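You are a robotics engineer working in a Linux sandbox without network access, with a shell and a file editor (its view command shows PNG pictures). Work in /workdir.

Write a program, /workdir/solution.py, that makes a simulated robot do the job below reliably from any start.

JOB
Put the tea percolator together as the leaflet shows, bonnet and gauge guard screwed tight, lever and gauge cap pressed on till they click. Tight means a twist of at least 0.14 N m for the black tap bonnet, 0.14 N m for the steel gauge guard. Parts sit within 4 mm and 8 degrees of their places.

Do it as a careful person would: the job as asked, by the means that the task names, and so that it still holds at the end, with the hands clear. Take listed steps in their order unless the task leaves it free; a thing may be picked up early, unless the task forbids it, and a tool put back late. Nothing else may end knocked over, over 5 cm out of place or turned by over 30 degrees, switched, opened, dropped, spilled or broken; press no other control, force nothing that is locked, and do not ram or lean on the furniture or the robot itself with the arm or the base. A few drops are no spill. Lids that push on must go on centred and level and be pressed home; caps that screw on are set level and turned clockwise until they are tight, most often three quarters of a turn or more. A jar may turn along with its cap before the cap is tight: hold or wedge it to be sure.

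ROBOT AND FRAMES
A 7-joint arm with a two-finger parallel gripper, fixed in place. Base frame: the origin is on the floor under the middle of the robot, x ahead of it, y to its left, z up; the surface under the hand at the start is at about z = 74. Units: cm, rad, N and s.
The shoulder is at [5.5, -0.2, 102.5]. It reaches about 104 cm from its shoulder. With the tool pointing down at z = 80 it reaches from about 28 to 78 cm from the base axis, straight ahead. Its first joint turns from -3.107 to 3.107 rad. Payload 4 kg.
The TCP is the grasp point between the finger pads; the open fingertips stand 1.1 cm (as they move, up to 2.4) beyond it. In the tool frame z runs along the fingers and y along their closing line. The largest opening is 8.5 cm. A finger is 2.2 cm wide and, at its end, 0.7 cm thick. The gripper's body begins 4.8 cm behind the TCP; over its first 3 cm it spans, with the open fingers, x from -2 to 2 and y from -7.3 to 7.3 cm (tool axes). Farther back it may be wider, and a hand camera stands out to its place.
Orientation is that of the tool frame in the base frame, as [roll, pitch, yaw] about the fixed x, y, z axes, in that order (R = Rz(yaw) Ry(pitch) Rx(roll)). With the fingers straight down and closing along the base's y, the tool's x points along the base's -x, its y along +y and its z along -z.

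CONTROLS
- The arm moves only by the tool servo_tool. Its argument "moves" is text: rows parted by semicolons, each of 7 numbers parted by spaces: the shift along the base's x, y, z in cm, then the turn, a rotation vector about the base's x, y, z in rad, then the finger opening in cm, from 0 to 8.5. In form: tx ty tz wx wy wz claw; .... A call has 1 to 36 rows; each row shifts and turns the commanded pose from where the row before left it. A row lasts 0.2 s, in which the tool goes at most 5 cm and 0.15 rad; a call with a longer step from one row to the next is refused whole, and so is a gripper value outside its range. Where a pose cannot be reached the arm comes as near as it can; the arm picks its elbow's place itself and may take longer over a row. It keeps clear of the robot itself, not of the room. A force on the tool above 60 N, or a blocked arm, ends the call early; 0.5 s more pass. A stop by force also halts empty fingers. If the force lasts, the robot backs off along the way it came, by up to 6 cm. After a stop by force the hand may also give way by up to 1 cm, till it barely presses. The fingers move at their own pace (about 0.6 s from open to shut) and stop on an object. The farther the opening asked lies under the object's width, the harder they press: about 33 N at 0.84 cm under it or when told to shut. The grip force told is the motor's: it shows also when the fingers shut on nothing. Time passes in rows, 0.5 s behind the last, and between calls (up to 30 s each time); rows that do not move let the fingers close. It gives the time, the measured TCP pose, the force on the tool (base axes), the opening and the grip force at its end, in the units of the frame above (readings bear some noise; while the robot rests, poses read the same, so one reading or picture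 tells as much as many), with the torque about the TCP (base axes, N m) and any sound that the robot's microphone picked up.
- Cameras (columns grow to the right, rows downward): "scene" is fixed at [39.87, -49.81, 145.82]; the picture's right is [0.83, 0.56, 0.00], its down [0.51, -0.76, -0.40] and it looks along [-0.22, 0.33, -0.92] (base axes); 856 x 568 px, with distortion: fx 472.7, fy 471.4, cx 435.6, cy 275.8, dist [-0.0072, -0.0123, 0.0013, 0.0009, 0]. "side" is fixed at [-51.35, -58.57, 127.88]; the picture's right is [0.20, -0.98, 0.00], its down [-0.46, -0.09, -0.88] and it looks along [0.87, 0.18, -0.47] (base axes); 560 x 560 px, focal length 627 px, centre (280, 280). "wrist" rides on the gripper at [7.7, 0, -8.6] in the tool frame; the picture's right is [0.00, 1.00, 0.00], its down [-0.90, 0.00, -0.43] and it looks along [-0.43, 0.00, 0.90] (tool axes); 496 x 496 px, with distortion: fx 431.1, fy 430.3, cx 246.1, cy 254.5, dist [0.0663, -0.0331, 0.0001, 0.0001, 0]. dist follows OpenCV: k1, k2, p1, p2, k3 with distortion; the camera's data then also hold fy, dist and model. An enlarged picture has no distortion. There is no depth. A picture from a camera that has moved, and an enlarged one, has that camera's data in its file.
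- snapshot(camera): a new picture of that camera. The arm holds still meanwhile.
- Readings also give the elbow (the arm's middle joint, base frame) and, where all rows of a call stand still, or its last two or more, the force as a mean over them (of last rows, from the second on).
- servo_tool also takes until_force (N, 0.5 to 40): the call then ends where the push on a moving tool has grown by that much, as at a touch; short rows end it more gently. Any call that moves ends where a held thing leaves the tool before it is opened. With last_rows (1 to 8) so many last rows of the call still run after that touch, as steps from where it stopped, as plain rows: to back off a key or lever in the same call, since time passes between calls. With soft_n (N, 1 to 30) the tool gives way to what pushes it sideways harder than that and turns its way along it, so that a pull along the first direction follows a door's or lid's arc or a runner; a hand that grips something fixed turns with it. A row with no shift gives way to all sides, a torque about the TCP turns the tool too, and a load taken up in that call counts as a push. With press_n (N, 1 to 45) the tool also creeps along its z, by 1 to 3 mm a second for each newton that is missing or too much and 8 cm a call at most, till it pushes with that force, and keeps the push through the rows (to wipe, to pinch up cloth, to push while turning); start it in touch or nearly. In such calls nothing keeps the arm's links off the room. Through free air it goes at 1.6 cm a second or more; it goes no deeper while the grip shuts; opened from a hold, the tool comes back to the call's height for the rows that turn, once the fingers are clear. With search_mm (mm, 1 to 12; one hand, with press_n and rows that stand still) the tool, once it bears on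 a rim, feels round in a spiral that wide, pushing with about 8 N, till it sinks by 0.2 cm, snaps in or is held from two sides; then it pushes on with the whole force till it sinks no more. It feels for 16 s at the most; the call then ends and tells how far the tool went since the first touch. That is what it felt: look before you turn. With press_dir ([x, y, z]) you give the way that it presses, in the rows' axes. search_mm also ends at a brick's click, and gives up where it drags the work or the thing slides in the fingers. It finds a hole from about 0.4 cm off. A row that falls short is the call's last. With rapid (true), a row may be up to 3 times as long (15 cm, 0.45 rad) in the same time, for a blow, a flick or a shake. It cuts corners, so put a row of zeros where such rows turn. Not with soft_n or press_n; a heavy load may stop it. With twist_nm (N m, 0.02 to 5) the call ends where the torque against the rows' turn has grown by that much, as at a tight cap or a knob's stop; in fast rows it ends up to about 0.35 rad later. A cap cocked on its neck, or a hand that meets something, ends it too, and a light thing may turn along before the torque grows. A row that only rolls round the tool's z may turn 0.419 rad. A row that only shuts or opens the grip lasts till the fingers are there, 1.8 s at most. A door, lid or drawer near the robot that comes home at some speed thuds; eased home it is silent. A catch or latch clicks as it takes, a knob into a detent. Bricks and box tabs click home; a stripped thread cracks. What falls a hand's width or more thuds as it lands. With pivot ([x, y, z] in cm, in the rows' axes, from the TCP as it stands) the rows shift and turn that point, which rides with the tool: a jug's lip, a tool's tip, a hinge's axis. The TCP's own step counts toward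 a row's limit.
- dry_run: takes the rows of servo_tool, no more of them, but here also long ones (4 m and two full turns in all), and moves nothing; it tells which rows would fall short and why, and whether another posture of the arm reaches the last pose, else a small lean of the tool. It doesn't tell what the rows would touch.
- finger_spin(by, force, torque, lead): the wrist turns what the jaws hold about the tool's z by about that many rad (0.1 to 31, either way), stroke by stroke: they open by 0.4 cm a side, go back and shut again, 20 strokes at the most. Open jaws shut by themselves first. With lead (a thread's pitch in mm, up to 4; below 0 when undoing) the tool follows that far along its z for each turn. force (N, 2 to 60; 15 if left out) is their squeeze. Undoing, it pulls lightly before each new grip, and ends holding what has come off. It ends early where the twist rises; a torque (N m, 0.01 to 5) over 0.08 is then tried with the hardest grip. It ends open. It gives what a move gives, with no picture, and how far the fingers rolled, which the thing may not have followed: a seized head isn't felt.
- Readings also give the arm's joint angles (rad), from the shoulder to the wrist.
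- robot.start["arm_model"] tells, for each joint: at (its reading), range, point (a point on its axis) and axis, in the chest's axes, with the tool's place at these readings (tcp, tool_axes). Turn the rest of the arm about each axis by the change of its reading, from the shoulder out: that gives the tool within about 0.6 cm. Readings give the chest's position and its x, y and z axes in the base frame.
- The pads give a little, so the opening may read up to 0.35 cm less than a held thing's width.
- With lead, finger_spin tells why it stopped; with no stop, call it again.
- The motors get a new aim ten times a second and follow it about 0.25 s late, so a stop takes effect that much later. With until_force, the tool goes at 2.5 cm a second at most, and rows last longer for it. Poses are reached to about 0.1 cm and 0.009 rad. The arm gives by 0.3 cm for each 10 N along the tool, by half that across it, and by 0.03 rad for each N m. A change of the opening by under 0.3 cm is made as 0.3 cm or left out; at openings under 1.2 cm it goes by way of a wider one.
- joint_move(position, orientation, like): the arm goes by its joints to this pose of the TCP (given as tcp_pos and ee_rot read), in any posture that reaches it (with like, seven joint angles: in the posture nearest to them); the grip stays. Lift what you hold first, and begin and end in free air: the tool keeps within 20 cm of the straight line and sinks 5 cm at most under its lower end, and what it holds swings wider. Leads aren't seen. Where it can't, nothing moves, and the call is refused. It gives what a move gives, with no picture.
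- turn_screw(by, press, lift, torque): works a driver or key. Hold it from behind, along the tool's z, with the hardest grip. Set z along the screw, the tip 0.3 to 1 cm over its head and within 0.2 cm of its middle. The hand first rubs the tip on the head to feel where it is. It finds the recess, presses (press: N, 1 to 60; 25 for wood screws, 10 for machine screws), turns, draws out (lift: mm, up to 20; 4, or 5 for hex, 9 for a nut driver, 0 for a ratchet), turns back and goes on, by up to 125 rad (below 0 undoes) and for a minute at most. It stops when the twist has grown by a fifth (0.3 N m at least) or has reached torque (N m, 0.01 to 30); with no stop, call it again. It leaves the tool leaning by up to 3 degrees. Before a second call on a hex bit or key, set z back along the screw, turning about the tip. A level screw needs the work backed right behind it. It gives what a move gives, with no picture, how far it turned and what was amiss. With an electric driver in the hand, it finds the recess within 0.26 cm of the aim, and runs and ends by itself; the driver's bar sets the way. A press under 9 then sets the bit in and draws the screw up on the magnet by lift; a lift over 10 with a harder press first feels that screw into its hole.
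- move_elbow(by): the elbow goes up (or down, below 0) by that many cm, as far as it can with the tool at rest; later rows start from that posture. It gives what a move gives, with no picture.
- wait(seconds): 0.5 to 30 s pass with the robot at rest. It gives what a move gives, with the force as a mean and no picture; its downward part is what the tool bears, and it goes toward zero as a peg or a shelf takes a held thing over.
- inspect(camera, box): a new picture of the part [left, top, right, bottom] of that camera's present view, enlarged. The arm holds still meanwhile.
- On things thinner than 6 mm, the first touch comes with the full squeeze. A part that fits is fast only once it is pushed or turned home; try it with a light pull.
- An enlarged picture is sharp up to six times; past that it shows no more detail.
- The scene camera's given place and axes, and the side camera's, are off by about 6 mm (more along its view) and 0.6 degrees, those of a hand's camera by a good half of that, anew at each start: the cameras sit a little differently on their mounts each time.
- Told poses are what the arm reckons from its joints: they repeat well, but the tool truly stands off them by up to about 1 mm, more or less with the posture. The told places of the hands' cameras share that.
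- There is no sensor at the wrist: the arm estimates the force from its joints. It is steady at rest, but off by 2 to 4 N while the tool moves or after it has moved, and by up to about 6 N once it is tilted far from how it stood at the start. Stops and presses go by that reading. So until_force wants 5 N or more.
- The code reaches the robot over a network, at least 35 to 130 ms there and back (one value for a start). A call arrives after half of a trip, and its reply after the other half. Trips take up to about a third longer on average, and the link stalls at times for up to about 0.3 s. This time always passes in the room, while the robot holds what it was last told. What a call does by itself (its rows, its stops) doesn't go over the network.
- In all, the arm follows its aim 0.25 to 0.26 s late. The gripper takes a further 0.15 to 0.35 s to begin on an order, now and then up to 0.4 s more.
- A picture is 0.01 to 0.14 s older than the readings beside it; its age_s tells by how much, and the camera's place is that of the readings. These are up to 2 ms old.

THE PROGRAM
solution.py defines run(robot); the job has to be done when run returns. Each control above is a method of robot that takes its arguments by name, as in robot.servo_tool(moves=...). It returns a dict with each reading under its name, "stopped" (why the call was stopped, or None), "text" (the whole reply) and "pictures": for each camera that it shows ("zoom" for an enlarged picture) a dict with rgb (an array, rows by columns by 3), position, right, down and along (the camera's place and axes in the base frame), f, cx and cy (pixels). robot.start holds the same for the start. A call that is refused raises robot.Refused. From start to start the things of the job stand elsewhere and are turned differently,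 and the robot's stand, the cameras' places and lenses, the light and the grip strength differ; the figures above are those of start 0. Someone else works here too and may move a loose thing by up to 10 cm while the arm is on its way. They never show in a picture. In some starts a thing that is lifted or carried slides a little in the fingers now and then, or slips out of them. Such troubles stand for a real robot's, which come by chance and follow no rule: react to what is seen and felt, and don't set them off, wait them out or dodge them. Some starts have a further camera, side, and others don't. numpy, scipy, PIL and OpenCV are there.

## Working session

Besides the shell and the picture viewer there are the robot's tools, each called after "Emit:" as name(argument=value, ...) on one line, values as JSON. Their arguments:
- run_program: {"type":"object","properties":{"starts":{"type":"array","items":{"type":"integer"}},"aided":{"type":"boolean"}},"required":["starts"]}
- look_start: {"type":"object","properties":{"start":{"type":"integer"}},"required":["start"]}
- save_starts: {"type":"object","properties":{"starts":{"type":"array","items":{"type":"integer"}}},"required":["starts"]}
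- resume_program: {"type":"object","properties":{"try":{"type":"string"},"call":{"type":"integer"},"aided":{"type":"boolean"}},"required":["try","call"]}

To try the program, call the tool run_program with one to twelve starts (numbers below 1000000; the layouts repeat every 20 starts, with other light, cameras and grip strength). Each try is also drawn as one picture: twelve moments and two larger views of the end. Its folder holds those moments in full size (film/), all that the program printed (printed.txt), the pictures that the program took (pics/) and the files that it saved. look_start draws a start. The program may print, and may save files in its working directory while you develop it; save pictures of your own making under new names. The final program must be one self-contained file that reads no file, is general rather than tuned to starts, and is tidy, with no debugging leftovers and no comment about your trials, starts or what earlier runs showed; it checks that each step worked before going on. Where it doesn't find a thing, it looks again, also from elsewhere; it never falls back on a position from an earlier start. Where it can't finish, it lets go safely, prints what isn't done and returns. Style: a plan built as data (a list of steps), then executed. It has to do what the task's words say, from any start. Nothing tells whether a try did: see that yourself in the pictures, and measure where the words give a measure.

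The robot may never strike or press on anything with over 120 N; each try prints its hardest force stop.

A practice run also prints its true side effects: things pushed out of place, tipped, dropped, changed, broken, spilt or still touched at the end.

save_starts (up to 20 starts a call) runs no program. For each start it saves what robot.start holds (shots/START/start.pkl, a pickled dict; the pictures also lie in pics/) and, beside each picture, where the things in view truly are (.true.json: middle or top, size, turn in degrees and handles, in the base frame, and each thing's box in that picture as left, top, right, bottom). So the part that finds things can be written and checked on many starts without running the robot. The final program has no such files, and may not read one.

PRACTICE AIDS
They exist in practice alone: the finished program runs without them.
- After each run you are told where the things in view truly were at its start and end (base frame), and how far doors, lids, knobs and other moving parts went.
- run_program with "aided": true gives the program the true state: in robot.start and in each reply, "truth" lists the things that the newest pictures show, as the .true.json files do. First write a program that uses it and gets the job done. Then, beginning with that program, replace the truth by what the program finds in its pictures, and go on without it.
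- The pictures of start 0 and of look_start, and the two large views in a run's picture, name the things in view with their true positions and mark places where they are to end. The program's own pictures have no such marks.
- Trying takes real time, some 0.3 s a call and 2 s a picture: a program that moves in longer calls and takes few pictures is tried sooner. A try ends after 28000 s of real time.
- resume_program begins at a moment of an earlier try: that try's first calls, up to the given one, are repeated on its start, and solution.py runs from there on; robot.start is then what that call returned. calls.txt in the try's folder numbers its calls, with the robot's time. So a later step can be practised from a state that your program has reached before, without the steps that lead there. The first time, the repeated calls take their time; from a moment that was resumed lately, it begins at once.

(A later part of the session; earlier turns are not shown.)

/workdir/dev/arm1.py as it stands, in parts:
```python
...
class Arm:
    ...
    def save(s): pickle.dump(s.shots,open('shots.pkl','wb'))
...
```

View /workdir/dev/pan305.png

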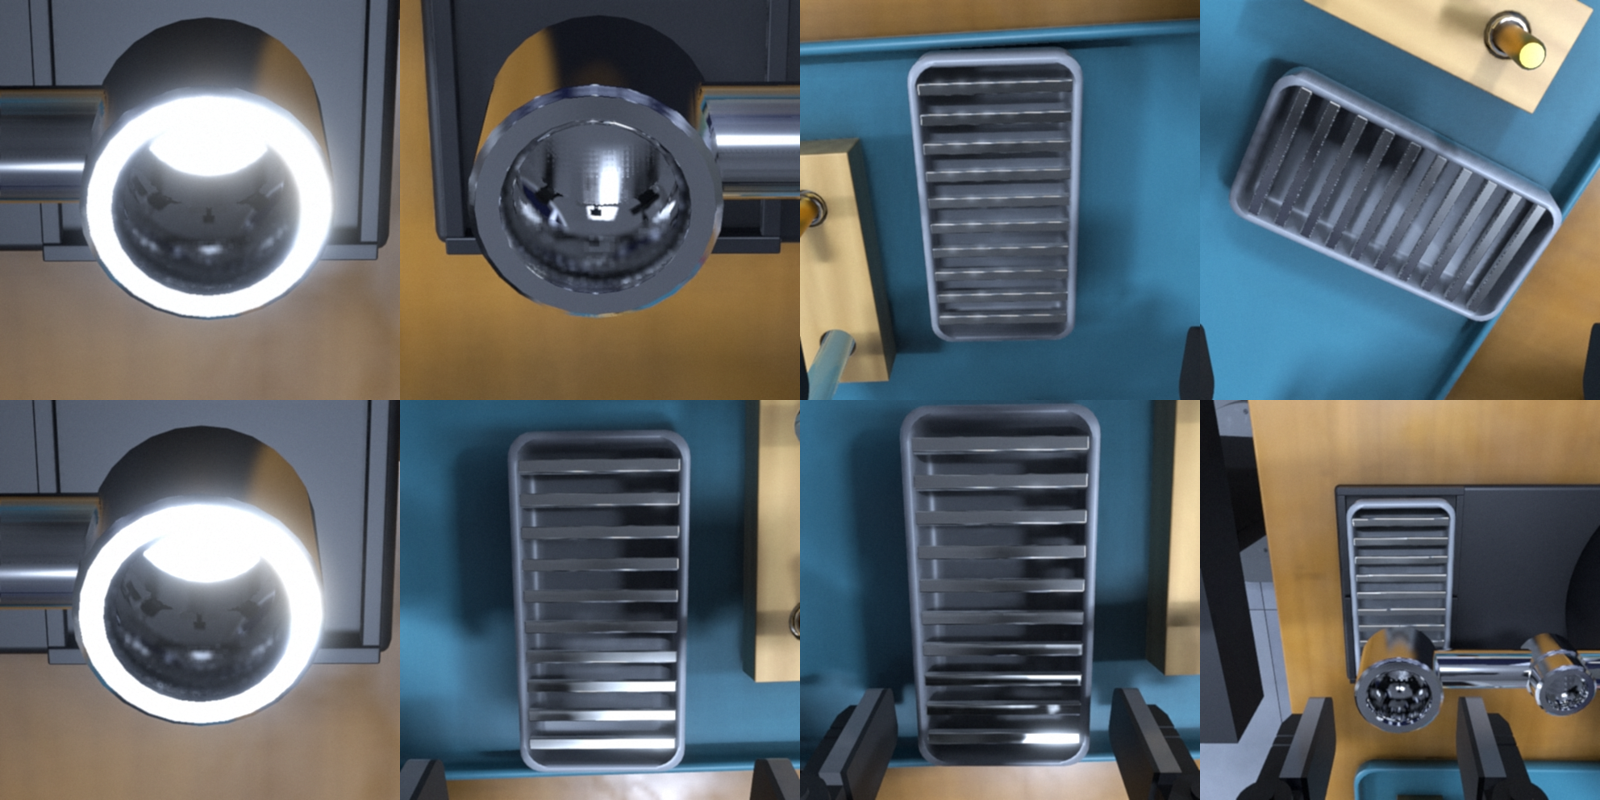

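Emit:
run_program(starts=[310,311,312,313,314,315,316,317,318,319])

```text
start 310: the program ran to its end; ended at 804 s after 492 calls; force stops 0; side effects: none; picture: runs/059_start310/film.png
truly, at the start (base frame, cm): tea percolator middle [37.8, -25.1, 85.2], turned -135.0 degrees; white valve cup middle [35.9, -48.4, 75.9], turned -134.0 degrees; brass plunger middle [17.2, -31.8, 77.2], turned -134.0 degrees; orange gauge seal middle [21.7, -62.9, 75.2], turned -134.0 degrees; clear gauge tube middle [13.0, -36.2, 78.7], turned -134.0 degrees; steel riser stem middle [5.6, -44.3, 80.8], turned -134.0 degrees; steel tea basket middle [69.7, -6.9, 76.4], turned 48.0 degrees; steel basket cover middle [62.1, -19.8, 75.7], turned 91.0 degrees; percolator lid middle [55.4, -2.0, 76.8], turned -132.0 degrees; grey drip pan middle [25.2, -44.4, 75.4], turned -134.0 degrees; black tap bonnet middle [30.4, -53.5, 75.8], turned -134.0 degrees; red tap lever middle [26.0, -58.3, 77.5], turned -134.0 degrees; steel gauge guard middle [14.3, -46.4, 78.9], turned -134.0 degrees; blue gauge cap middle [9.7, -51.2, 75.9], turned -134.0 degrees; teal parts tray middle [60.6, -6.6, 74.7], turned -132.0 degrees
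truly, at the end (base frame, cm): tea percolator middle [37.8, -24.9, 85.2], turned -136.0 degrees; white valve cup middle [30.2, -17.1, 85.7], turned -120.0 degrees; brass plunger middle [30.2, -17.1, 87.8], turned -105.0 degrees; orange gauge seal middle [34.4, -21.5, 86.0], turned -134.0 degrees; clear gauge tube middle [34.4, -21.5, 91.1], turned -104.0 degrees; steel riser stem middle [42.6, -29.8, 88.4], turned -89.0 degrees; steel tea basket middle [42.5, -29.8, 91.5], turned 20.0 degrees; steel basket cover middle [42.6, -29.8, 94.2], turned 91.0 degrees; percolator lid middle [42.6, -29.9, 98.1], turned -161.0 degrees; grey drip pan middle [30.2, -17.1, 75.8], turned -136.0 degrees; black tap bonnet middle [30.2, -17.1, 86.6], turned -134.0 degrees; red tap lever middle [30.2, -17.1, 91.1], turned -134.0 degrees; steel gauge guard middle [34.4, -21.5, 89.3], turned -103.0 degrees; blue gauge cap middle [34.4, -21.5, 94.5], turned -104.0 degrees

start 311: the program ran to its end; ended at 425 s after 246 calls; force stops 0; side effects: none; picture: runs/059_start311/film.png
truly, at the start (base frame, cm): tea percolator middle [34.3, -28.6, 85.2], turned -135.0 degrees; white valve cup middle [32.2, -52.0, 75.9], turned -135.0 degrees; brass plunger middle [13.8, -35.0, 77.2], turned -135.0 degrees; orange gauge seal middle [17.6, -66.1, 75.2], turned -135.0 degrees; clear gauge tube middle [9.6, -39.2, 78.7], turned -135.0 degrees; steel riser stem middle [2.0, -47.2, 80.8], turned -135.0 degrees; steel tea basket middle [68.7, -10.0, 76.4], turned 12.0 degrees; steel basket cover middle [61.6, -21.3, 75.7], turned 132.0 degrees; percolator lid middle [50.9, -5.6, 76.8], turned -135.0 degrees; grey drip pan middle [21.6, -47.7, 75.4], turned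 -135.0 degrees; black tap bonnet middle [26.5, -56.9, 75.8], turned -135.0 degrees; red tap lever middle [22.1, -61.7, 77.5], turned -135.0 degrees; steel gauge guard middle [10.6, -49.5, 78.9], turned -135.0 degrees; blue gauge cap middle [5.9, -54.2, 75.9], turned -135.0 degrees; teal parts tray middle [55.9, -10.6, 74.7], turned -135.0 degrees
truly, at the end (base frame, cm): tea percolator middle [34.3, -28.6, 85.2], turned -135.0 degrees; white valve cup middle [26.3, -20.5, 86.8], turned -125.0 degrees; brass plunger middle [13.8, -35.0, 77.2], turned -135.0 degrees; orange gauge seal middle [17.6, -66.1, 75.2], turned -135.0 degrees; clear gauge tube middle [9.6, -39.2, 78.7], turned -135.0 degrees; steel riser stem middle [2.0, -47.2, 80.8], turned -135.0 degrees; steel tea basket middle [68.7, -10.0, 76.4], turned 12.0 degrees; steel basket cover middle [61.6, -21.3, 75.7], turned 132.0 degrees; percolator lid middle [50.9, -5.6, 76.8], turned -135.0 degrees; grey drip pan middle [26.6, -20.8, 75.8], turned -135.0 degrees; black tap bonnet middle [26.5, -56.9, 75.8], turned -135.0 degrees; red tap lever middle [22.1, -61.7, 77.5], turned -135.0 degrees; steel gauge guard middle [10.6, -49.5, 78.9], turned -135.0 degrees; blue gauge cap middle [5.9, -54.2, 75.9], turned -135.0 degrees; teal parts tray middle [16.3, -50.2, 75.1], turned -135.0 degrees
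valve cup: it is not seen in its place; trying again
valve cup: the hand cannot get at it. Not done: valve cup, plunger, bonnet, lever, seal, guard, tube, cap, stem, basket, cover, lid

start 312: the program ran to its end; ended at 833 s after 489 calls; force stops 0; side effects: none; picture: runs/059_start312/film.png
truly, at the start (base frame, cm): tea percolator middle [40.4, -0.7, 85.2], turned -92.0 degrees; white valve cup middle [54.5, -19.0, 75.9], turned -90.0 degrees; brass plunger middle [29.5, -20.0, 77.2], turned -90.0 degrees; orange gauge seal middle [54.2, -39.3, 75.2], turned -90.0 degrees; clear gauge tube middle [29.5, -26.0, 78.7], turned -90.0 degrees; steel riser stem middle [29.8, -37.0, 80.8], turned -90.0 degrees; steel tea basket middle [52.5, 37.5, 76.4], turned -84.0 degrees; steel basket cover middle [54.1, 23.6, 75.7], turned -84.0 degrees; percolator lid middle [35.9, 28.6, 76.8], turned -84.0 degrees; grey drip pan middle [44.0, -23.5, 75.4], turned -90.0 degrees; black tap bonnet middle [54.0, -26.5, 75.8], turned -90.0 degrees; red tap lever middle [54.2, -33.0, 77.5], turned -90.0 degrees; steel gauge guard middle [37.5, -32.5, 78.9], turned -90.0 degrees; blue gauge cap middle [37.5, -39.2, 75.9], turned -90.0 degrees; teal parts tray middle [42.0, -29.0, 75.1], turned -90.0 degrees
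truly, at the end (base frame, cm): tea percolator middle [40.4, -0.7, 85.2], turned -92.0 degrees; white valve cup middle [29.4, -0.3, 85.7], turned -73.0 degrees; brass plunger middle [29.4, -0.3, 87.8], turned -54.0 degrees; orange gauge seal middle [35.5, -0.6, 86.0], turned -60.0 degrees; clear gauge tube middle [35.5, -0.6, 91.1], turned -45.0 degrees; steel riser stem middle [47.2, -0.9, 88.4], turned -30.0 degrees; steel tea basket middle [47.1, -1.0, 91.5], turned -113.0 degrees; steel basket cover middle [47.2, -1.1, 94.2], turned -99.0 degrees; percolator lid middle [47.2, -0.9, 98.1], turned -129.0 degrees; grey drip pan middle [29.3, -0.3, 75.8], turned -92.0 degrees; black tap bonnet middle [29.4, -0.3, 86.6], turned -75.0 degrees; red tap lever middle [29.4, -0.3, 91.1], turned -91.0 degrees; steel gauge guard middle [35.5, -0.6, 89.3], turned -44.0 degrees; blue gauge cap middle [35.5, -0.6, 94.5], turned -45.0 degrees

start 313: the program ran to its end; ended at 812 s after 488 calls; force stops 0; side effects: none; picture: runs/059_start313/film.png
truly, at the start (base frame, cm): tea percolator middle [36.0, -37.0, 85.2], turned -132.0 degrees; white valve cup middle [32.2, -59.0, 75.9], turned -135.0 degrees; brass plunger middle [13.8, -42.1, 77.2], turned -135.0 degrees; orange gauge seal middle [17.6, -73.2, 75.2], turned -135.0 degrees; clear gauge tube middle [9.6, -46.3, 78.7], turned -135.0 degrees; steel riser stem middle [2.0, -54.3, 80.8], turned -135.0 degrees; steel tea basket middle [68.7, -17.0, 76.4], turned 38.0 degrees; steel basket cover middle [57.7, -30.5, 75.7], turned -150.0 degrees; percolator lid middle [50.9, -12.7, 76.8], turned -135.0 degrees; grey drip pan middle [21.6, -54.8, 75.4], turned -135.0 degrees; black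 tap bonnet middle [26.5, -64.0, 75.8], turned -135.0 degrees; red tap lever middle [22.1, -68.7, 77.5], turned -135.0 degrees; steel gauge guard middle [10.6, -56.6, 78.9], turned -135.0 degrees; blue gauge cap middle [5.9, -61.3, 75.9], turned -135.0 degrees
truly, at the end (base frame, cm): tea percolator middle [36.0, -37.0, 85.2], turned -132.0 degrees; white valve cup middle [27.9, -29.7, 85.7], turned -134.0 degrees; brass plunger middle [27.9, -29.7, 87.8], turned -120.0 degrees; orange gauge seal middle [32.5, -33.7, 86.0], turned -120.0 degrees; clear gauge tube middle [32.4, -33.7, 91.1], turned -120.0 degrees; steel riser stem middle [41.0, -41.5, 88.4], turned -105.0 degrees; steel tea basket middle [41.0, -41.5, 91.5], turned 8.0 degrees; percolator lid middle [41.1, -41.6, 98.1], turned -165.0 degrees; grey drip pan middle [27.9, -29.6, 75.8], turned -132.0 degrees; black tap bonnet middle [27.9, -29.6, 86.6], turned -119.0 degrees; red tap lever middle [27.9, -29.6, 91.1], turned -131.0 degrees; steel gauge guard middle [32.4, -33.7, 89.3], turned -120.0 degrees; blue gauge cap middle [32.4, -33.7, 94.5], turned -105.0 degrees

start 314: the program ran to its end; ended at 1123 s after 538 calls; force stops 0; side effects: none; picture: runs/059_start314/film.png
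truly, at the start (base frame, cm): tea percolator middle [42.7, -0.7, 85.2], turned -89.0 degrees; white valve cup middle [54.5, -19.0, 75.9], turned -90.0 degrees; brass plunger middle [29.5, -20.0, 77.2], turned -90.0 degrees; orange gauge seal middle [54.2, -39.3, 75.2], turned -90.0 degrees; clear gauge tube middle [29.5, -26.0, 78.7], turned -90.0 degrees; steel riser stem middle [29.8, -37.0, 80.8], turned -90.0 degrees; steel tea basket middle [52.5, 34.4, 76.4], turned -88.0 degrees; steel basket cover middle [54.3, 19.7, 75.7], turned -149.0 degrees; percolator lid middle [35.2, 26.8, 76.8], turned -88.0 degrees; grey drip pan middle [44.0, -23.5, 75.4], turned -90.0 degrees; black tap bonnet middle [54.0, -26.5, 75.8], turned -90.0 degrees; red tap lever middle [54.2, -33.0, 77.5], turned -90.0 degrees; steel gauge guard middle [37.5, -32.5, 78.9], turned -90.0 degrees; blue gauge cap middle [37.5, -39.2, 75.9], turned -90.0 degrees; teal parts tray middle [42.0, -29.0, 75.1], turned -90.0 degrees
truly, at the end (base frame, cm): tea percolator middle [42.7, -0.8, 85.2], turned -89.0 degrees; brass plunger middle [31.7, -1.0, 87.8], turned -54.0 degrees; clear gauge tube middle [37.8, -1.0, 91.1], turned -45.0 degrees; steel riser stem middle [49.6, -0.8, 88.4], turned -30.0 degrees; steel tea basket middle [49.6, -0.8, 91.5], turned -112.0 degrees; steel basket cover middle [49.7, -0.7, 94.2], turned -164.0 degrees; percolator lid middle [49.7, -0.8, 98.1], turned -130.0 degrees; grey drip pan middle [31.8, -1.1, 75.8], turned -89.0 degrees; black tap bonnet middle [31.7, -1.0, 86.6], turned -90.0 degrees; red tap lever middle [31.7, -1.0, 91.1], turned -89.0 degrees; steel gauge guard middle [37.8, -0.9, 89.3], turned -43.0 degrees; blue gauge cap middle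 [37.8, -0.9, 94.5], turned -45.0 degrees
drip pan: it is not between the fingers; trying again

start 315: the program ran to its end; ended at 1075 s after 539 calls; force stops 0; side effects: none; picture: runs/059_start315/film.png
truly, at the start (base frame, cm): tea percolator middle [30.7, -32.1, 85.2], turned -135.0 degrees; white valve cup middle [28.2, -56.2, 75.9], turned -137.0 degrees; brass plunger middle [10.3, -38.7, 77.2], turned -137.0 degrees; orange gauge seal middle [13.3, -70.0, 75.2], turned -137.0 degrees; clear gauge tube middle [6.0, -42.9, 78.7], turned -137.0 degrees; steel riser stem middle [-1.8, -50.6, 80.8], turned -137.0 degrees; steel tea basket middle [65.5, -13.2, 76.4], turned 160.0 degrees; steel basket cover middle [55.9, -26.1, 75.7], turned -132.0 degrees; percolator lid middle [47.6, -9.1, 76.8], turned -132.0 degrees; grey drip pan middle [17.7, -51.7, 75.4], turned -137.0 degrees; black tap bonnet middle [22.4, -61.0, 75.8], turned -137.0 degrees; red tap lever middle [17.9, -65.6, 77.5], turned -137.0 degrees; steel gauge guard middle [6.7, -53.1, 78.9], turned -137.0 degrees; blue gauge cap middle [1.9, -57.8, 75.9], turned -137.0 degrees; teal parts tray middle [12.4, -54.0, 75.1], turned -137.0 degrees
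truly, at the end (base frame, cm): tea percolator middle [30.7, -32.1, 85.2], turned -135.0 degrees; white valve cup middle [23.0, -24.3, 85.7], turned -136.0 degrees; brass plunger middle [23.0, -24.3, 87.8], turned -122.0 degrees; orange gauge seal middle [27.3, -28.7, 86.0], turned -107.0 degrees; clear gauge tube middle [27.2, -28.6, 91.1], turned -106.0 degrees; steel riser stem middle [35.5, -36.8, 88.4], turned -106.0 degrees; steel tea basket middle [35.5, -36.8, 91.5], turned 130.0 degrees; steel basket cover middle [35.5, -36.8, 94.2], turned -148.0 degrees; percolator lid middle [35.6, -36.9, 98.1], turned -162.0 degrees; grey drip pan middle [23.0, -24.3, 75.8], turned -135.0 degrees; black tap bonnet middle [22.9, -24.4, 86.6], turned -141.0 degrees; red tap lever middle [22.9, -24.4, 91.1], turned -135.0 degrees; steel gauge guard middle [27.3, -28.7, 89.3], turned -105.0 degrees; blue gauge cap middle [27.3, -28.7, 94.5], turned -106.0 degrees
bonnet: it is not between the fingers; trying again

start 316: the program ran to its end; ended at 949 s after 530 calls; force stops 0; side effects: none; picture: runs/059_start316/film.png
truly, at the start (base frame, cm): tea percolator middle [38.6, -33.6, 85.2], turned -136.0 degrees; white valve cup middle [35.7, -55.5, 75.9], turned -135.0 degrees; brass plunger middle [17.3, -38.5, 77.2], turned -135.0 degrees; orange gauge seal middle [21.2, -69.6, 75.2], turned -135.0 degrees; clear gauge tube middle [13.1, -42.8, 78.7], turned -135.0 degrees; steel riser stem middle [5.5, -50.8, 80.8], turned -135.0 degrees; steel tea basket middle [73.0, -16.1, 76.4], turned -139.0 degrees; steel basket cover middle [62.4, -25.4, 75.7], turned -139.0 degrees; percolator lid middle [56.1, -7.6, 76.8], turned -139.0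 degrees; grey drip pan middle [25.1, -51.3, 75.4], turned -135.0 degrees; black tap bonnet middle [30.1, -60.4, 75.8], turned -135.0 degrees; red tap lever middle [25.6, -65.2, 77.5], turned -135.0 degrees; steel gauge guard middle [14.2, -53.0, 78.9], turned -135.0 degrees; blue gauge cap middle [9.4, -57.8, 75.9], turned -135.0 degrees; teal parts tray middle [19.8, -53.7, 75.1], turned -135.0 degrees
truly, at the end (base frame, cm): tea percolator middle [38.6, -33.6, 85.2], turned -136.0 degrees; white valve cup middle [30.9, -25.8, 85.7], turned -119.0 degrees; brass plunger middle [30.9, -25.8, 87.8], turned -105.0 degrees; orange gauge seal middle [35.2, -30.1, 86.0], turned -105.0 degrees; clear gauge tube middle [35.2, -30.3, 91.1], turned -120.0 degrees; steel riser stem middle [43.2, -38.4, 88.4], turned -90.0 degrees; steel tea basket middle [43.2, -38.4, 91.5], turned -168.0 degrees; steel basket cover middle [43.3, -38.5, 94.2], turned -153.0 degrees; percolator lid middle [43.3, -38.6, 98.1], turned -169.0 degrees; grey drip pan middle [30.9, -25.9, 75.8], turned -135.0 degrees; black tap bonnet middle [30.9, -25.8, 86.6], turned -90.0 degrees; red tap lever middle [30.9, -25.8, 91.1], turned -135.0 degrees; steel gauge guard middle [35.2, -30.1, 89.3], turned -104.0 degrees; blue gauge cap middle [35.2, -30.1, 94.5], turned -105.0 degrees
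guard: it has slipped out; trying again

start 317: the program ran to its end; ended at 1053 s after 532 calls; force stops 0; side effects: none; picture: runs/059_start317/film.png
truly, at the start (base frame, cm): tea percolator middle [39.5, -6.0, 85.2], turned -90.0 degrees; white valve cup middle [54.5, -24.0, 75.9], turned -90.0 degrees; brass plunger middle [29.5, -25.0, 77.2], turned -90.0 degrees; orange gauge seal middle [54.2, -44.3, 75.2], turned -90.0 degrees; clear gauge tube middle [29.5, -31.0, 78.7], turned -90.0 degrees; steel riser stem middle [29.8, -42.0, 80.8], turned -90.0 degrees; steel tea basket middle [50.1, 33.5, 76.4], turned -45.0 degrees; steel basket cover middle [53.9, 18.2, 75.7], turned -84.0 degrees; percolator lid middle [35.7, 23.1, 76.8], turned -84.0 degrees; grey drip pan middle [44.0, -28.5, 75.4], turned -90.0 degrees; black tap bonnet middle [54.0, -31.5, 75.8], turned -90.0 degrees; red tap lever middle [54.2, -38.0, 77.5], turned -90.0 degrees; steel gauge guard middle [37.5, -37.5, 78.9], turned -90.0 degrees; blue gauge cap middle [37.5, -44.2, 75.9], turned -90.0 degrees; teal parts tray middle [42.0, -34.0, 75.1], turned -90.0 degrees
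truly, at the end (base frame, cm): tea percolator middle [39.4, -6.0, 85.2], turned -91.0 degrees; white valve cup middle [28.5, -5.9, 85.7], turned -79.0 degrees; brass plunger middle [28.5, -5.9, 87.8], turned -60.0 degrees; orange gauge seal middle [34.5, -5.9, 86.0], turned -60.0 degrees; clear gauge tube middle [34.5, -5.9, 91.1], turned -60.0 degrees; steel riser stem middle [46.3, -6.2, 88.4], turned -45.0 degrees; steel tea basket middle [46.2, -6.2, 91.5], turned -74.0 degrees; steel basket cover middle [46.3, -6.2, 94.2], turned -99.0 degrees; percolator lid middle [46.3, -6.0, 98.1], turned -113.0 degrees; grey drip pan middle [28.5, -5.8, 75.8], turned -91.0 degrees; black tap bonnet middle [28.4, -5.9, 86.6], turned -75.0 degrees; red tap lever middle [28.4, -5.9, 91.1], turned -89.0 degrees; steel gauge guard middle [34.5, -5.9, 89.3], turned -58.0 degrees; blue gauge cap middle [34.5, -5.9, 94.5], turned -60.0 degrees
valve cup: it is not between the fingers; trying again

start 318: the program ran to its end; ended at 815 s after 484 calls; force stops 0; side effects: none; picture: runs/059_start318/film.png
truly, at the start (base frame, cm): tea percolator middle [39.5, -11.0, 85.2], turned -90.0 degrees; white valve cup middle [54.4, -28.2, 75.9], turned -88.0 degrees; brass plunger middle [29.5, -30.2, 77.2], turned -88.0 degrees; orange gauge seal middle [54.9, -48.5, 75.2], turned -88.0 degrees; clear gauge tube middle [29.7, -36.2, 78.7], turned -88.0 degrees; steel riser stem middle [30.5, -47.2, 80.8], turned -88.0 degrees; steel tea basket middle [53.0, 26.4, 76.4], turned -91.0 degrees; steel basket cover middle [52.8, 12.4, 75.7], turned -91.0 degrees; percolator lid middle [35.4, 19.7, 76.8], turned -91.0 degrees; grey drip pan middle [44.1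, -33.1, 75.4], turned -88.0 degrees; black tap bonnet middle [54.2, -35.7, 75.8], turned -88.0 degrees; red tap lever middle [54.7, -42.2, 77.5], turned -88.0 degrees; steel gauge guard middle [38.0, -42.4, 78.9], turned -88.0 degrees; blue gauge cap middle [38.3, -49.1, 75.9], turned -88.0 degrees; teal parts tray middle [42.3, -38.7, 75.1], turned -88.0 degrees
truly, at the end (base frame, cm): tea percolator middle [39.4, -11.0, 85.2], turned -90.0 degrees; white valve cup middle [28.5, -11.0, 85.7], turned -88.0 degrees; brass plunger middle [28.5, -11.0, 87.8], turned -72.0 degrees; clear gauge tube middle [34.6, -10.9, 91.1], turned -72.0 degrees; steel riser stem middle [46.1, -10.9, 88.4], turned -43.0 degrees; steel tea basket middle [46.1, -10.9, 91.5], turned -113.0 degrees; steel basket cover middle [46.1, -10.9, 94.2], turned -121.0 degrees; percolator lid middle [46.3, -11.0, 98.1], turned -136.0 degrees; grey drip pan middle [28.5, -10.9, 75.8], turned -91.0 degrees; black tap bonnet middle [28.4, -10.9, 86.6], turned -87.0 degrees; red tap lever middle [28.4, -10.9, 91.1], turned -90.0 degrees; steel gauge guard middle [34.5, -11.0, 89.3], turned -71.0 degrees; blue gauge cap middle [34.5, -11.0, 94.5], turned -73.0 degrees

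start 319: the program ran to its end; ended at 802 s after 487 calls; force stops 0; side effects: none; picture: runs/059_start319/film.png
truly, at the start (base frame, cm): tea percolator middle [41.3, 9.2, 85.2], turned -90.0 degrees; white valve cup middle [54.5, -9.0, 75.9], turned -90.0 degrees; brass plunger middle [29.5, -10.0, 77.2], turned -90.0 degrees; orange gauge seal middle [54.2, -29.3, 75.2], turned -90.0 degrees; clear gauge tube middle [29.5, -16.0, 78.7], turned -90.0 degrees; steel riser stem middle [29.8, -27.0, 80.8], turned -90.0 degrees; steel tea basket middle [51.2, 46.1, 76.4], turned -64.0 degrees; steel basket cover middle [52.7, 32.5, 75.7], turned -30.0 degrees; percolator lid middle [35.1, 38.5, 76.8], turned -84.0 degrees; grey drip pan middle [44.0, -13.5, 75.4], turned -90.0 degrees; black tap bonnet middle [54.0, -16.5, 75.8], turned -90.0 degrees; red tap lever middle [54.2, -23.0, 77.5], turned -90.0 degrees; steel gauge guard middle [37.5, -22.5, 78.9], turned -90.0 degrees; blue gauge cap middle [37.5, -29.2, 75.9], turned -90.0 degrees; teal parts tray middle [42.0, -19.0, 75.1], turned -90.0 degrees
truly, at the end (base frame, cm): tea percolator middle [41.3, 9.2, 85.2], turned -90.0 degrees; brass plunger middle [30.4, 9.1, 87.8], turned -45.0 degrees; orange gauge seal middle [36.5, 9.2, 86.0], turned -60.0 degrees; clear gauge tube middle [36.4, 9.2, 91.1], turned -45.0 degrees; steel riser stem middle [48.3, 9.2, 88.4], turned -30.0 degrees; steel tea basket middle [48.3, 9.1, 91.5], turned -96.0 degrees; steel basket cover middle [48.4, 9.1, 94.2], turned -45.0 degrees; percolator lid middle [48.3, 9.2, 98.1], turned -114.0 degrees; grey drip pan middle [30.4, 9.1, 75.8], turned -90.0 degrees; black tap bonnet middle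 [30.4, 9.1, 86.6], turned -13.0 degrees; red tap lever middle [30.4, 9.1, 91.1], turned -89.0 degrees; steel gauge guard middle [36.5, 9.1, 89.3], turned -44.0 degrees; blue gauge cap middle [36.5, 9.1, 94.5], turned -30.0 degrees
```

```bash
cd /workdir; cat runs/059_start311/printed.txt; ls runs/059_start311/pics | grep png | sed -n 30,140p | tr '\n' ' '; sed -n 78,135p runs/059_start311/calls.txt | tr '\n' ';'; cat runs/059_start311/pics/$(ls runs/059_start311/pics | grep json | sed -n 50p)
```

```text
valve cup: it is not seen in its place; trying again
valve cup: the hand cannot get at it. Not done: valve cup, plunger, bonnet, lever, seal, guard, tube, cap, stem, basket, cover, lid
054_wrist.png 056_zoom.png 059_zoom.png 066_zoom.png 080_zoom.png 081_zoom.png 085_zoom.png 086_zoom.png 087_zoom.png 088_zoom.png 090_zoom.png 091_zoom.png 092_zoom.png 093_zoom.png 097_zoom.png 102_zoom.png 106_wrist.png 108_zoom.png 111_zoom.png 117_wrist.png 119_zoom.png 122_zoom.png 129_zoom.png 136_zoom.png 143_zoom.png 149_zoom.png 157_zoom.png 164_zoom.png 169_zoom.png 174_scene.png 178_wrist.png 182_zoom.png 187_zoom.png 192_zoom.png 195_zoom.png 196_zoom.png 197_zoom.png 198_zoom.png 200_zoom.png 201_zoom.png 202_zoom.png 203_zoom.png 207_zoom.png 212_zoom.png 217_zoom.png 222_zoom.png 226_zoom.png 231_zoom.png 235_zoom.png 236_zoom.png 237_zoom.png 238_zoom.png 240_zoom.png 241_zoom.png 242_zoom.png 243_zoom.png 245_zoom.png 246_zoom.png 247_zoom.png 248_zoom.png 250_zoom.png 251_zoom.png 252_zoom.png 253_zoom.png 256_zoom.png 257_zoom.png 258_zoom.png 259_zoom.png 261_zoom.png 262_zoom.png 263_zoom.png 264_zoom.png 267_zoom.png 272_zoom.png 277_zoom.png 78 109.4 s inspect;79 109.5 s inspect;80 109.6 s inspect;81 112.9 s servo_tool;82 113.9 s servo_tool;83 113.9 s inspect;84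 115.0 s servo_tool;85 120.0 s servo_tool;86 120.9 s servo_tool;87 121.0 s inspect;88 128.6 s servo_tool;89 131.8 s servo_tool;90 131.9 s snapshot;91 133.6 s servo_tool;92 133.6 s inspect;93 136.6 s servo_tool;94 136.7 s inspect;95 138.7 s servo_tool;96 140.4 s servo_tool;97 142.2 s servo_tool;98 145.0 s servo_tool;99 145.0 s snapshot;100 146.2 s servo_tool;101 146.3 s inspect;102 148.7 s servo_tool;103 150.7 s servo_tool;104 150.8 s inspect;105 153.1 s servo_tool;106 153.9 s servo_tool;107 155.2 s servo_tool;108 156.2 s servo_tool;109 157.4 s servo_tool;110 157.5 s inspect;111 159.9 s servo_tool;112 160.6 s servo_tool;113 162.0 s servo_tool;114 162.9 s servo_tool;115 164.5 s servo_tool;116 164.5 s inspect;117 166.9 s servo_tool;118 167.7 s servo_tool;119 168.8 s servo_tool;120 169.7 s servo_tool;121 171.0 s servo_tool;122 171.0 s inspect;123 173.4 s servo_tool;124 174.2 s servo_tool;125 175.6 s servo_tool;126 176.5 s servo_tool;127 179.0 s servo_tool;128 179.0 s inspect;129 181.4 s servo_tool;130 182.2 s servo_tool;131 183.4 s servo_tool;132 184.5 s servo_tool;133 185.4 s servo_tool;134 186.4 s servo_tool;135 186.4 s inspect;{"position": [32.04, -26.4, 103.25], "right": [-0.7131, -0.7011, -0.0069], "down": [-0.6329, 0.6394, 0.4367], "along": [-0.3017, 0.3159, -0.8996], "f": 1135.2, "cx": 275.6, "cy": 89.8, "age_s": 0.027}
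```

```bash
cd /workdir; python3 - <<'E'
from PIL import Image, ImageDraw
fs=['097','102','108','111','119','122','129','136','143','149','157','164','169','182','187','207']
o=Image.new('RGB',(1600,1600))
for i,f in enumerate(fs):
    m=Image.open(f'runs/059_start311/pics/{f}_zoom.png').resize((400,400)); ImageDraw.Draw(m).text((5,5),f,fill=(255,255,0))
    o.paste(m,(i%4*400,i//4*400))
o.save('dev/cup311.png')
E
sed -n 135,175p runs/059_start311/calls.txt | tr '\n' ';'
```

```text
135 186.4 s inspect;136 188.8 s servo_tool;137 189.6 s servo_tool;138 191.0 s servo_tool;139 191.9 s servo_tool;140 194.2 s servo_tool;141 194.3 s inspect;142 196.7 s servo_tool;143 197.4 s servo_tool;144 199.6 s servo_tool;145 200.5 s servo_tool;146 200.6 s inspect;147 202.0 s servo_tool;148 203.7 s servo_tool;149 204.5 s servo_tool;150 204.5 s snapshot;151 205.6 s servo_tool;152 207.1 s servo_tool;153 207.8 s servo_tool;154 207.9 s snapshot;155 209.5 s servo_tool;156 212.5 s servo_tool;157 213.3 s servo_tool;158 213.3 s inspect;159 214.3 s servo_tool;160 218.0 s servo_tool;161 221.1 s servo_tool;162 221.1 s inspect;163 222.2 s servo_tool;164 228.6 s servo_tool;165 231.6 s servo_tool;166 231.7 s inspect;167 233.2 s servo_tool;168 237.5 s servo_tool;169 237.6 s inspect;170 237.7 s inspect;171 237.8 s inspect;172 237.9 s inspect;173 239.2 s servo_tool;174 239.3 s inspect;175 239.4 s inspect;
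```

View /workdir/dev/cup311.png

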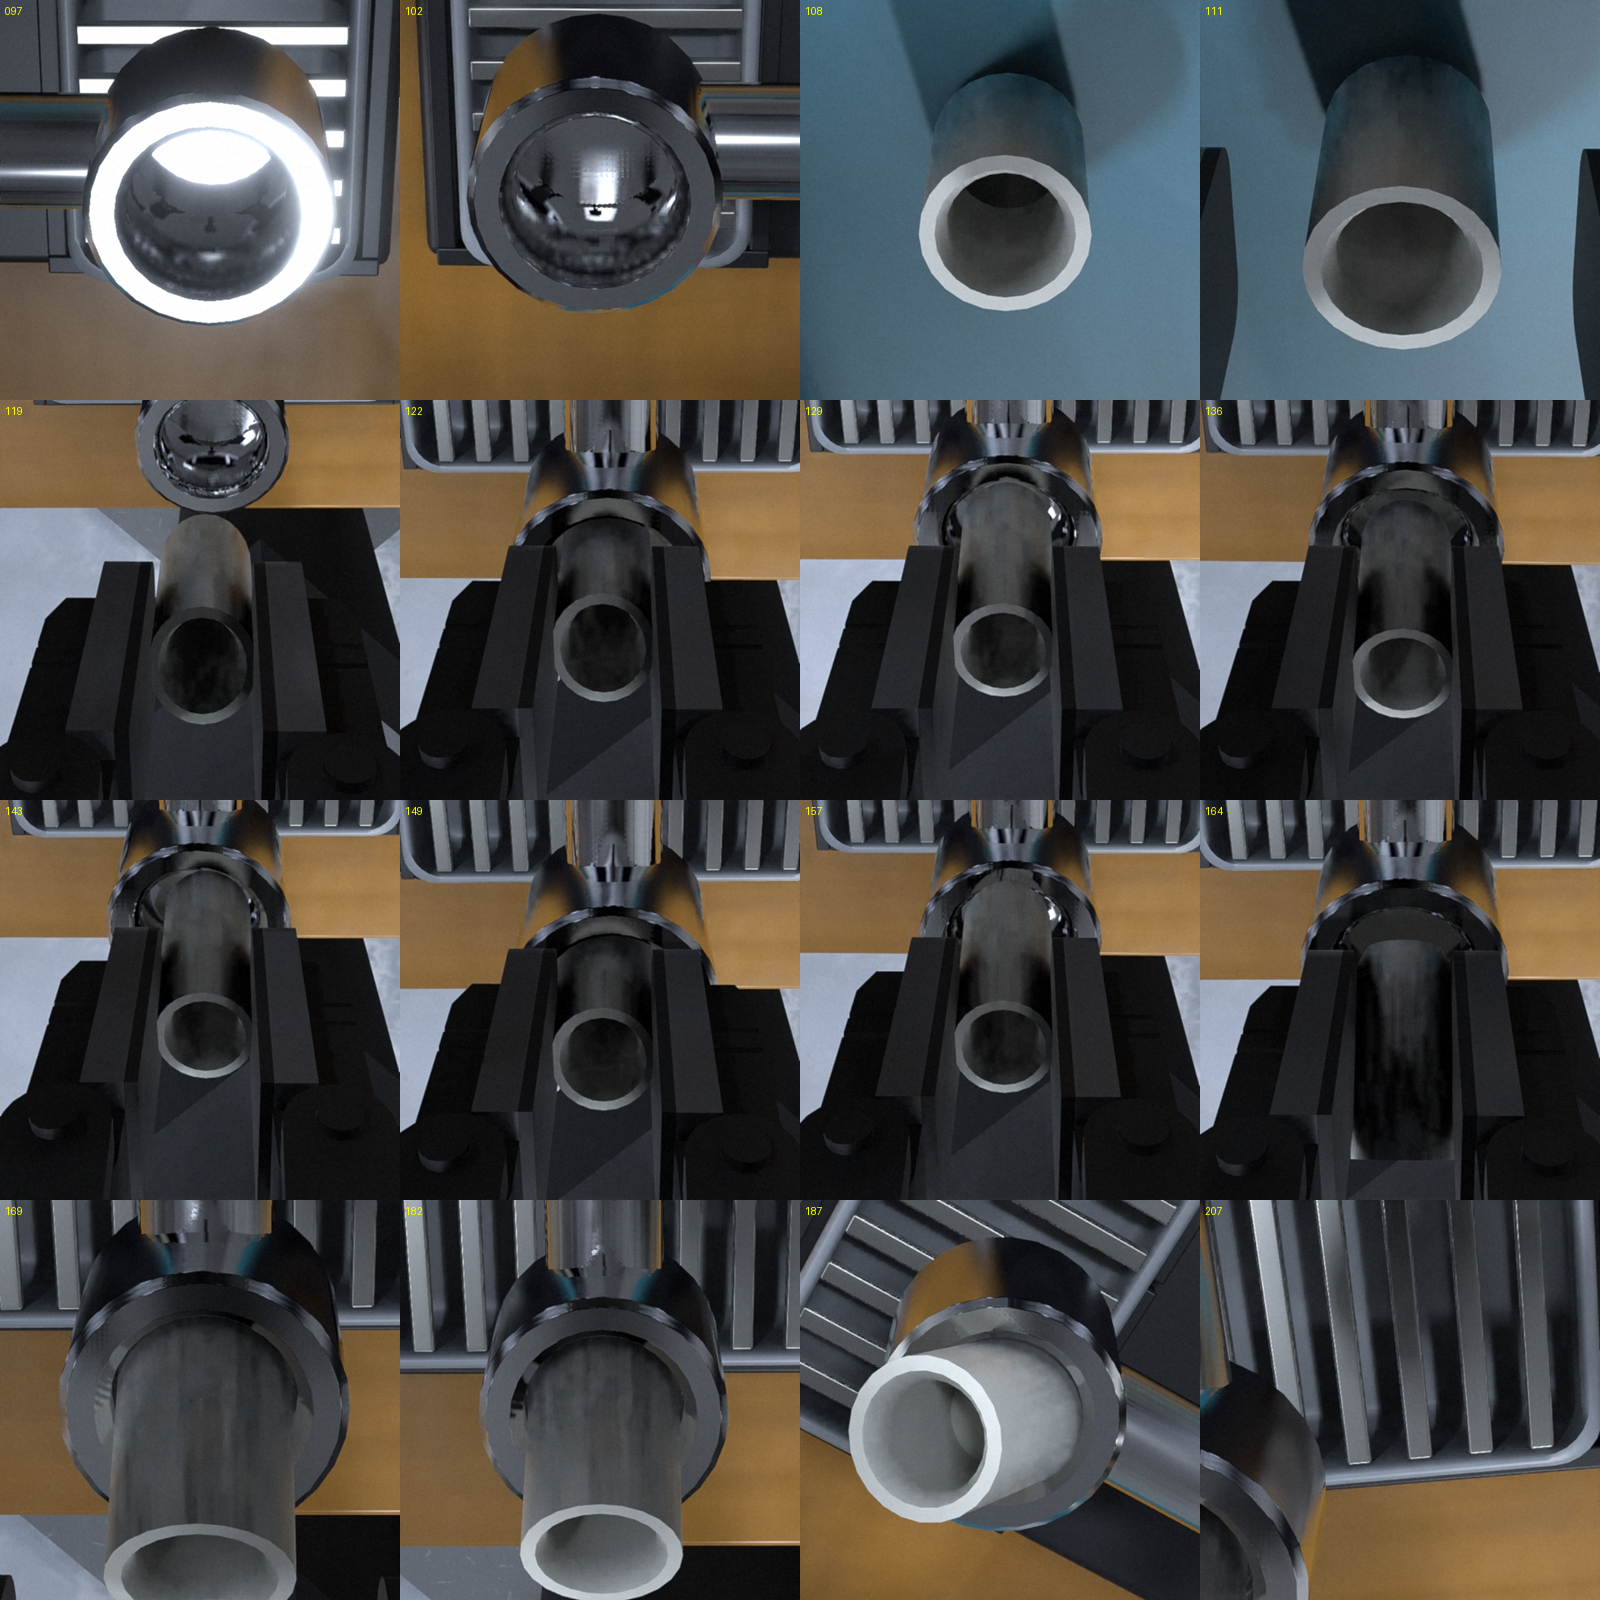

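```bash
cd /workdir; cat dev/w2.py | head -60; python3 - <<'E'
import json,glob,numpy as np
for f in ['106_wrist','108_zoom','111_zoom','117_wrist','119_zoom','122_zoom','129_zoom','136_zoom','143_zoom','149_zoom','157_zoom','164_zoom','169_zoom']:
    d=json.load(open(f'runs/059_start311/pics/{f}.json'))
    print(f,d['position'],np.round(d['along'],3),round(d['f']),d['cx'],d['cy'])
E
```

```text
exec(open('/workdir/dev/load.py').read()); exec(open('/workdir/src/f_job.py').read())
class Fake:
    def __init__(s,k): s.start=pickle.load(open(f'/workdir/shots/{k}/start.pkl','rb'))
def job_for(k):
    job=Job(Fake(k)); T=truth(k); job.fitted['body']=true_body(k)
    for st in PLAN:
        t=T.get(st.part.split()[-1])
        if t: job.loose[st.part]=Thing(SHAPES[st.part],np.r_[t['centre'][:2],74.4],turn(np.radians(t['yaw']+90)*UP))
    a,b=job.loose['plunger'].p,job.loose['tube'].p
    job.bumps+=list(placed(BLOCK,(a+b)/2,turn(heading(b-a)*UP))[:,:3])
    pan=job.loose['drip pan']; job.bench=[np.r_[(pan.p+y*pan.R[:,1])[:2],TABLE+TRAY] for y in (0,-3,3)]
    return job
if __name__=='__main__':
    job=job_for(1); step=PLAN[0]
    for xy,yaw in ((44,-13.5),0),((44.2,-11),5):
        thing=job.loose['drip pan']=Thing(SHAPES['drip pan'],np.r_[xy,74.4],turn(np.radians(yaw)*UP))
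        R=turn(np.pi*UP*(job.body.R[:,0]@thing.R[:,0]<0))@job.body.R
        goal=Thing(thing.shape,np.r_[28.5,9,74.8],R)
        here,there=job.obstacles(thing.p,'drip pan'),job.obstacles(goal.p,'drip pan')
        for g in grips(step):
            print(np.round(g.p,1), round(job.merit(*g.on(thing),g.opening,here,1.2),2), round(job.merit(*g.on(goal),g.width+1,there,.8),2), job.arm.posture(*g.on(thing)) is not None, job.arm.posture(*g.on(goal)) is not None, round(job.arm.winding(*g.on(goal)),2))
106_wrist [35.99, -58.53, 110.91] [-0.212  0.376 -0.902] 431 246.1 254.5
108_zoom [36.06, -58.44, 93.05] [-0.212  0.375 -0.903] 1911 274.8 292.3
111_zoom [36.07, -58.58, 87.59] [-0.212  0.374 -0.903] 1586 286.7 20.7
117_wrist [32.08, -26.29, 113.21] [-0.3    0.311 -0.902] 431 246.1 254.5
119_zoom [32.04, -26.4, 103.25] [-0.302  0.316 -0.9  ] 1135 275.6 89.8
122_zoom [32.05, -26.28, 97.76] [-0.3    0.309 -0.902] 1092 275.8 74.6
129_zoom [32.04, -26.29, 98.89] [-0.301  0.307 -0.903] 1092 275.8 74.6
136_zoom [32.0, -26.23, 98.39] [-0.303  0.31  -0.901] 1092 275.8 74.6
143_zoom [31.9, -26.41, 98.5] [-0.308  0.314 -0.898] 1041 276.8 56.8
149_zoom [32.14, -26.24, 97.3] [-0.303  0.309 -0.902] 1095 275.9 78.0
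157_zoom [32.3, -26.45, 99.04] [-0.305  0.306 -0.902] 1068 276.4 66.3
164_zoom [31.8, -26.14, 97.7] [-0.298  0.306 -0.904] 1106 276.2 78.8
169_zoom [31.63, -26.07, 101.67] [-0.293  0.306 -0.906] 1945 284.4 270.4
```

```bash
cd /workdir; python3 - <<'E'
from PIL import Image
a=[Image.open(f'runs/059_start311/pics/{f}.png').resize((700,700)) for f in ('117_wrist','119_zoom')]
o=Image.new('RGB',(1400,700))
for i,m in enumerate(a): o.paste(m,(i*700,0))
o.save('dev/t.png')
E
grep -h "in hand valve cup" runs/05[0-7]_start*/log.txt | cut -c1-170 | awk '{print}' | sort | uniq | head -70
```

```text
in hand valve cup [ 0.    -0.    -0.008] 0.0 0.397 true offset [0.02  0.028 0.021] 1 w 1.4 13.0
in hand valve cup [ 0.001  0.    -0.027] 0.0 0.372 true offset [ 0.013  0.005 -0.068] 1 w 1.44 12.8
in hand valve cup [ 0.002 -0.    -0.023] 0.0 0.392 true offset [-0.031  0.07  -0.029] 1 w 1.4 13.8
in hand valve cup [ 0.004 -0.    -0.017] 0.0 0.504 true offset [0.    0.017 0.007] 1 w 1.45 12.2
in hand valve cup [ 0.005  0.    -0.002] 0.0 0.441 true offset [ 0.147  0.058 -0.056] 1 w 1.44 10.3
in hand valve cup [ 0.01  -0.     0.033] 0.0 0.399 true offset [ 0.013 -0.04   0.024] 1 w 1.41 12.6
in hand valve cup [ 0.02   0.    -0.004] -0.0 0.393 true offset [ 0.039  0.038 -0.052] 1 w 1.44 11.6
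in hand valve cup [ 0.025 -0.    -0.07 ] 0.0 0.478 true offset [-0.069 -0.054  0.04 ] 1 w 1.47 9.3
in hand valve cup [-0.003  0.    -0.087] -0.0 0.26 true offset [ 0.154 -0.04  -0.034] 0 w 1.48 11.8
in hand valve cup [-0.005  0.     0.037] -0.0 0.436 true offset [ 0.049 -0.018  0.029] 0 w 1.48 8.1
in hand valve cup [-0.006  0.    -0.009] 0.0 0.3 true offset [ 0.043 -0.042 -0.043] 0 w 1.43 10.6
in hand valve cup [-0.007  0.     0.008] 0.0 0.367 true offset [ 0.001  0.016 -0.032] 0 w 1.4 12.3
in hand valve cup [-0.007  0.     0.016] -0.0 0.385 true offset [0.042 0.013 0.015] 0 w 1.4 12.9
in hand valve cup [-0.007 -0.     0.012] 0.0 0.399 true offset [0.003 0.065 0.049] 1 w 1.51 8.9
in hand valve cup [-0.007 -0.     0.04 ] -0.0 0.436 true offset [0.09  0.032 0.02 ] 1 w 1.4 13.6
in hand valve cup [-0.007 -0.     0.075] -0.0 0.37 true offset [0.057 0.029 0.006] 1 w 1.47 10.3
in hand valve cup [-0.007 -0.    -0.053] 0.0 0.414 true offset [ 0.005  0.018 -0.047] 0 w 1.48 9.4
in hand valve cup [-0.008 -0.     0.016] 0.0 0.368 true offset [ 0.058 -0.02  -0.017] 0 w 1.44 11.5
in hand valve cup [-0.009 -0.     0.021] 0.0 0.399 true offset [-0.069  0.019  0.086] 0 w 1.44 11.4
in hand valve cup [-0.009 -0.     0.047] -0.0 0.355 true offset [ 0.03   0.016 -0.027] 1 w 1.39 14.4
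in hand valve cup [-0.012  0.     0.01 ] -0.0 0.443 true offset [0.08  0.016 0.016] 1 w 1.44 10.8
in hand valve cup [-0.012  0.001 -0.154] 0.0 0.402 true offset [-0.114 -0.018 -0.129] 0 w 1.45 10.9
in hand valve cup [-0.012 -0.    -0.034] -0.0 0.387 true offset [-0.03  -0.044 -0.05 ] 1 w 1.44 13.1
in hand valve cup [-0.015 -0.    -0.   ] 0.0 0.359 true offset [ 0.014  0.074 -0.041] 1 w 1.47 11.6
in hand valve cup [-0.017  0.     0.009] 0.0 0.484 true offset [ 0.027 -0.002  0.017] 1 w 1.47 9.7
in hand valve cup [-0.017  0.    -0.064] 0.0 0.425 true offset [-0.052  0.05  -0.015] 1 w 1.49 9.4
in hand valve cup [-0.018  0.     0.013] 0.0 0.406 true offset [0.057 0.059 0.051] 0 w 1.39 13.9
in hand valve cup [-0.018 -0.     0.036] -0.0 0.386 true offset [ 0.021 -0.03   0.017] 0 w 1.44 11.3
in hand valve cup [-0.02   0.     0.037] -0.0 0.362 true offset [ 0.035 -0.026  0.006] 0 w 1.48 11.8
in hand valve cup [-0.021  0.     0.301] 0.0 0.38 true offset [ 0.041 -0.02   0.324] 0 w 1.43 10.6
in hand valve cup [-0.021 -0.     0.015] 0.0 0.327 true offset [0.02  0.015 0.024] 1 w 1.44 14.0
in hand valve cup [-0.023  0.     0.006] -0.0 0.411 true offset [-0.054  0.011 -0.027] 0 w 1.48 11.7
in hand valve cup [-0.023 -0.     0.03 ] -0.0 0.302 true offset [ 0.042 -0.027 -0.031] 1 w 1.4 15.1
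in hand valve cup [-0.024  0.     0.024] 0.0 0.437 true offset [-0.166 -0.023  0.031] 0 w 1.45 11.1
in hand valve cup [-0.025 -0.     0.022] 0.0 0.383 true offset [ 0.074 -0.002  0.   ] 0 w 1.44 11.4
in hand valve cup [-0.026  0.     0.033] 0.0 0.357 true offset [-0.024 -0.018  0.017] 1 w 1.44 10.9
in hand valve cup [-0.028  0.     0.015] -0.0 0.478 true offset [ 0.021 -0.032 -0.039] 0 w 1.44 10.4
in hand valve cup [-0.03   0.     0.003] 0.0 0.398 true offset [-0.023 -0.011  0.018] 0 w 1.45 11.3
in hand valve cup [-0.031 -0.     0.094] -0.0 0.442 true offset [ 0.026 -0.015  0.004] 1 w 1.4 12.4
in hand valve cup [-0.033 -0.     0.007] 0.0 0.463 true offset [-0.053  0.023  0.057] 0 w 1.44 10.4
in hand valve cup [-0.036  0.     0.068] -0.0 0.451 true offset [ 0.04  -0.003 -0.026] 0 w 1.45 10.1
in hand valve cup [-0.036 -0.    -0.008] 0.0 0.399 true offset [-0.082 -0.041  0.055] 1 w 1.48 11.0
in hand valve cup [-0.04  0.    0.04] -0.0 0.403 true offset [-0.028 -0.01   0.001] 1 w 1.43 10.5
in hand valve cup [-0.041 -0.001  0.055] -0.0 0.394 true offset [ 0.011 -0.008 -0.002] 1 w 1.44 13.1
in hand valve cup [-0.048 -0.    -0.051] 0.0 0.428 true offset [-0.078  0.025 -0.057] 0 w 1.4 13.8
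in hand valve cup [0.    0.    0.037] -0.0 0.347 true offset [ 0.034  0.045 -0.021] 1 w 1.44 10.1
in hand valve cup [0.003 0.    0.04 ] -0.0 0.479 true offset [-0.025  0.034  0.024] 1 w 1.54 9.7
```

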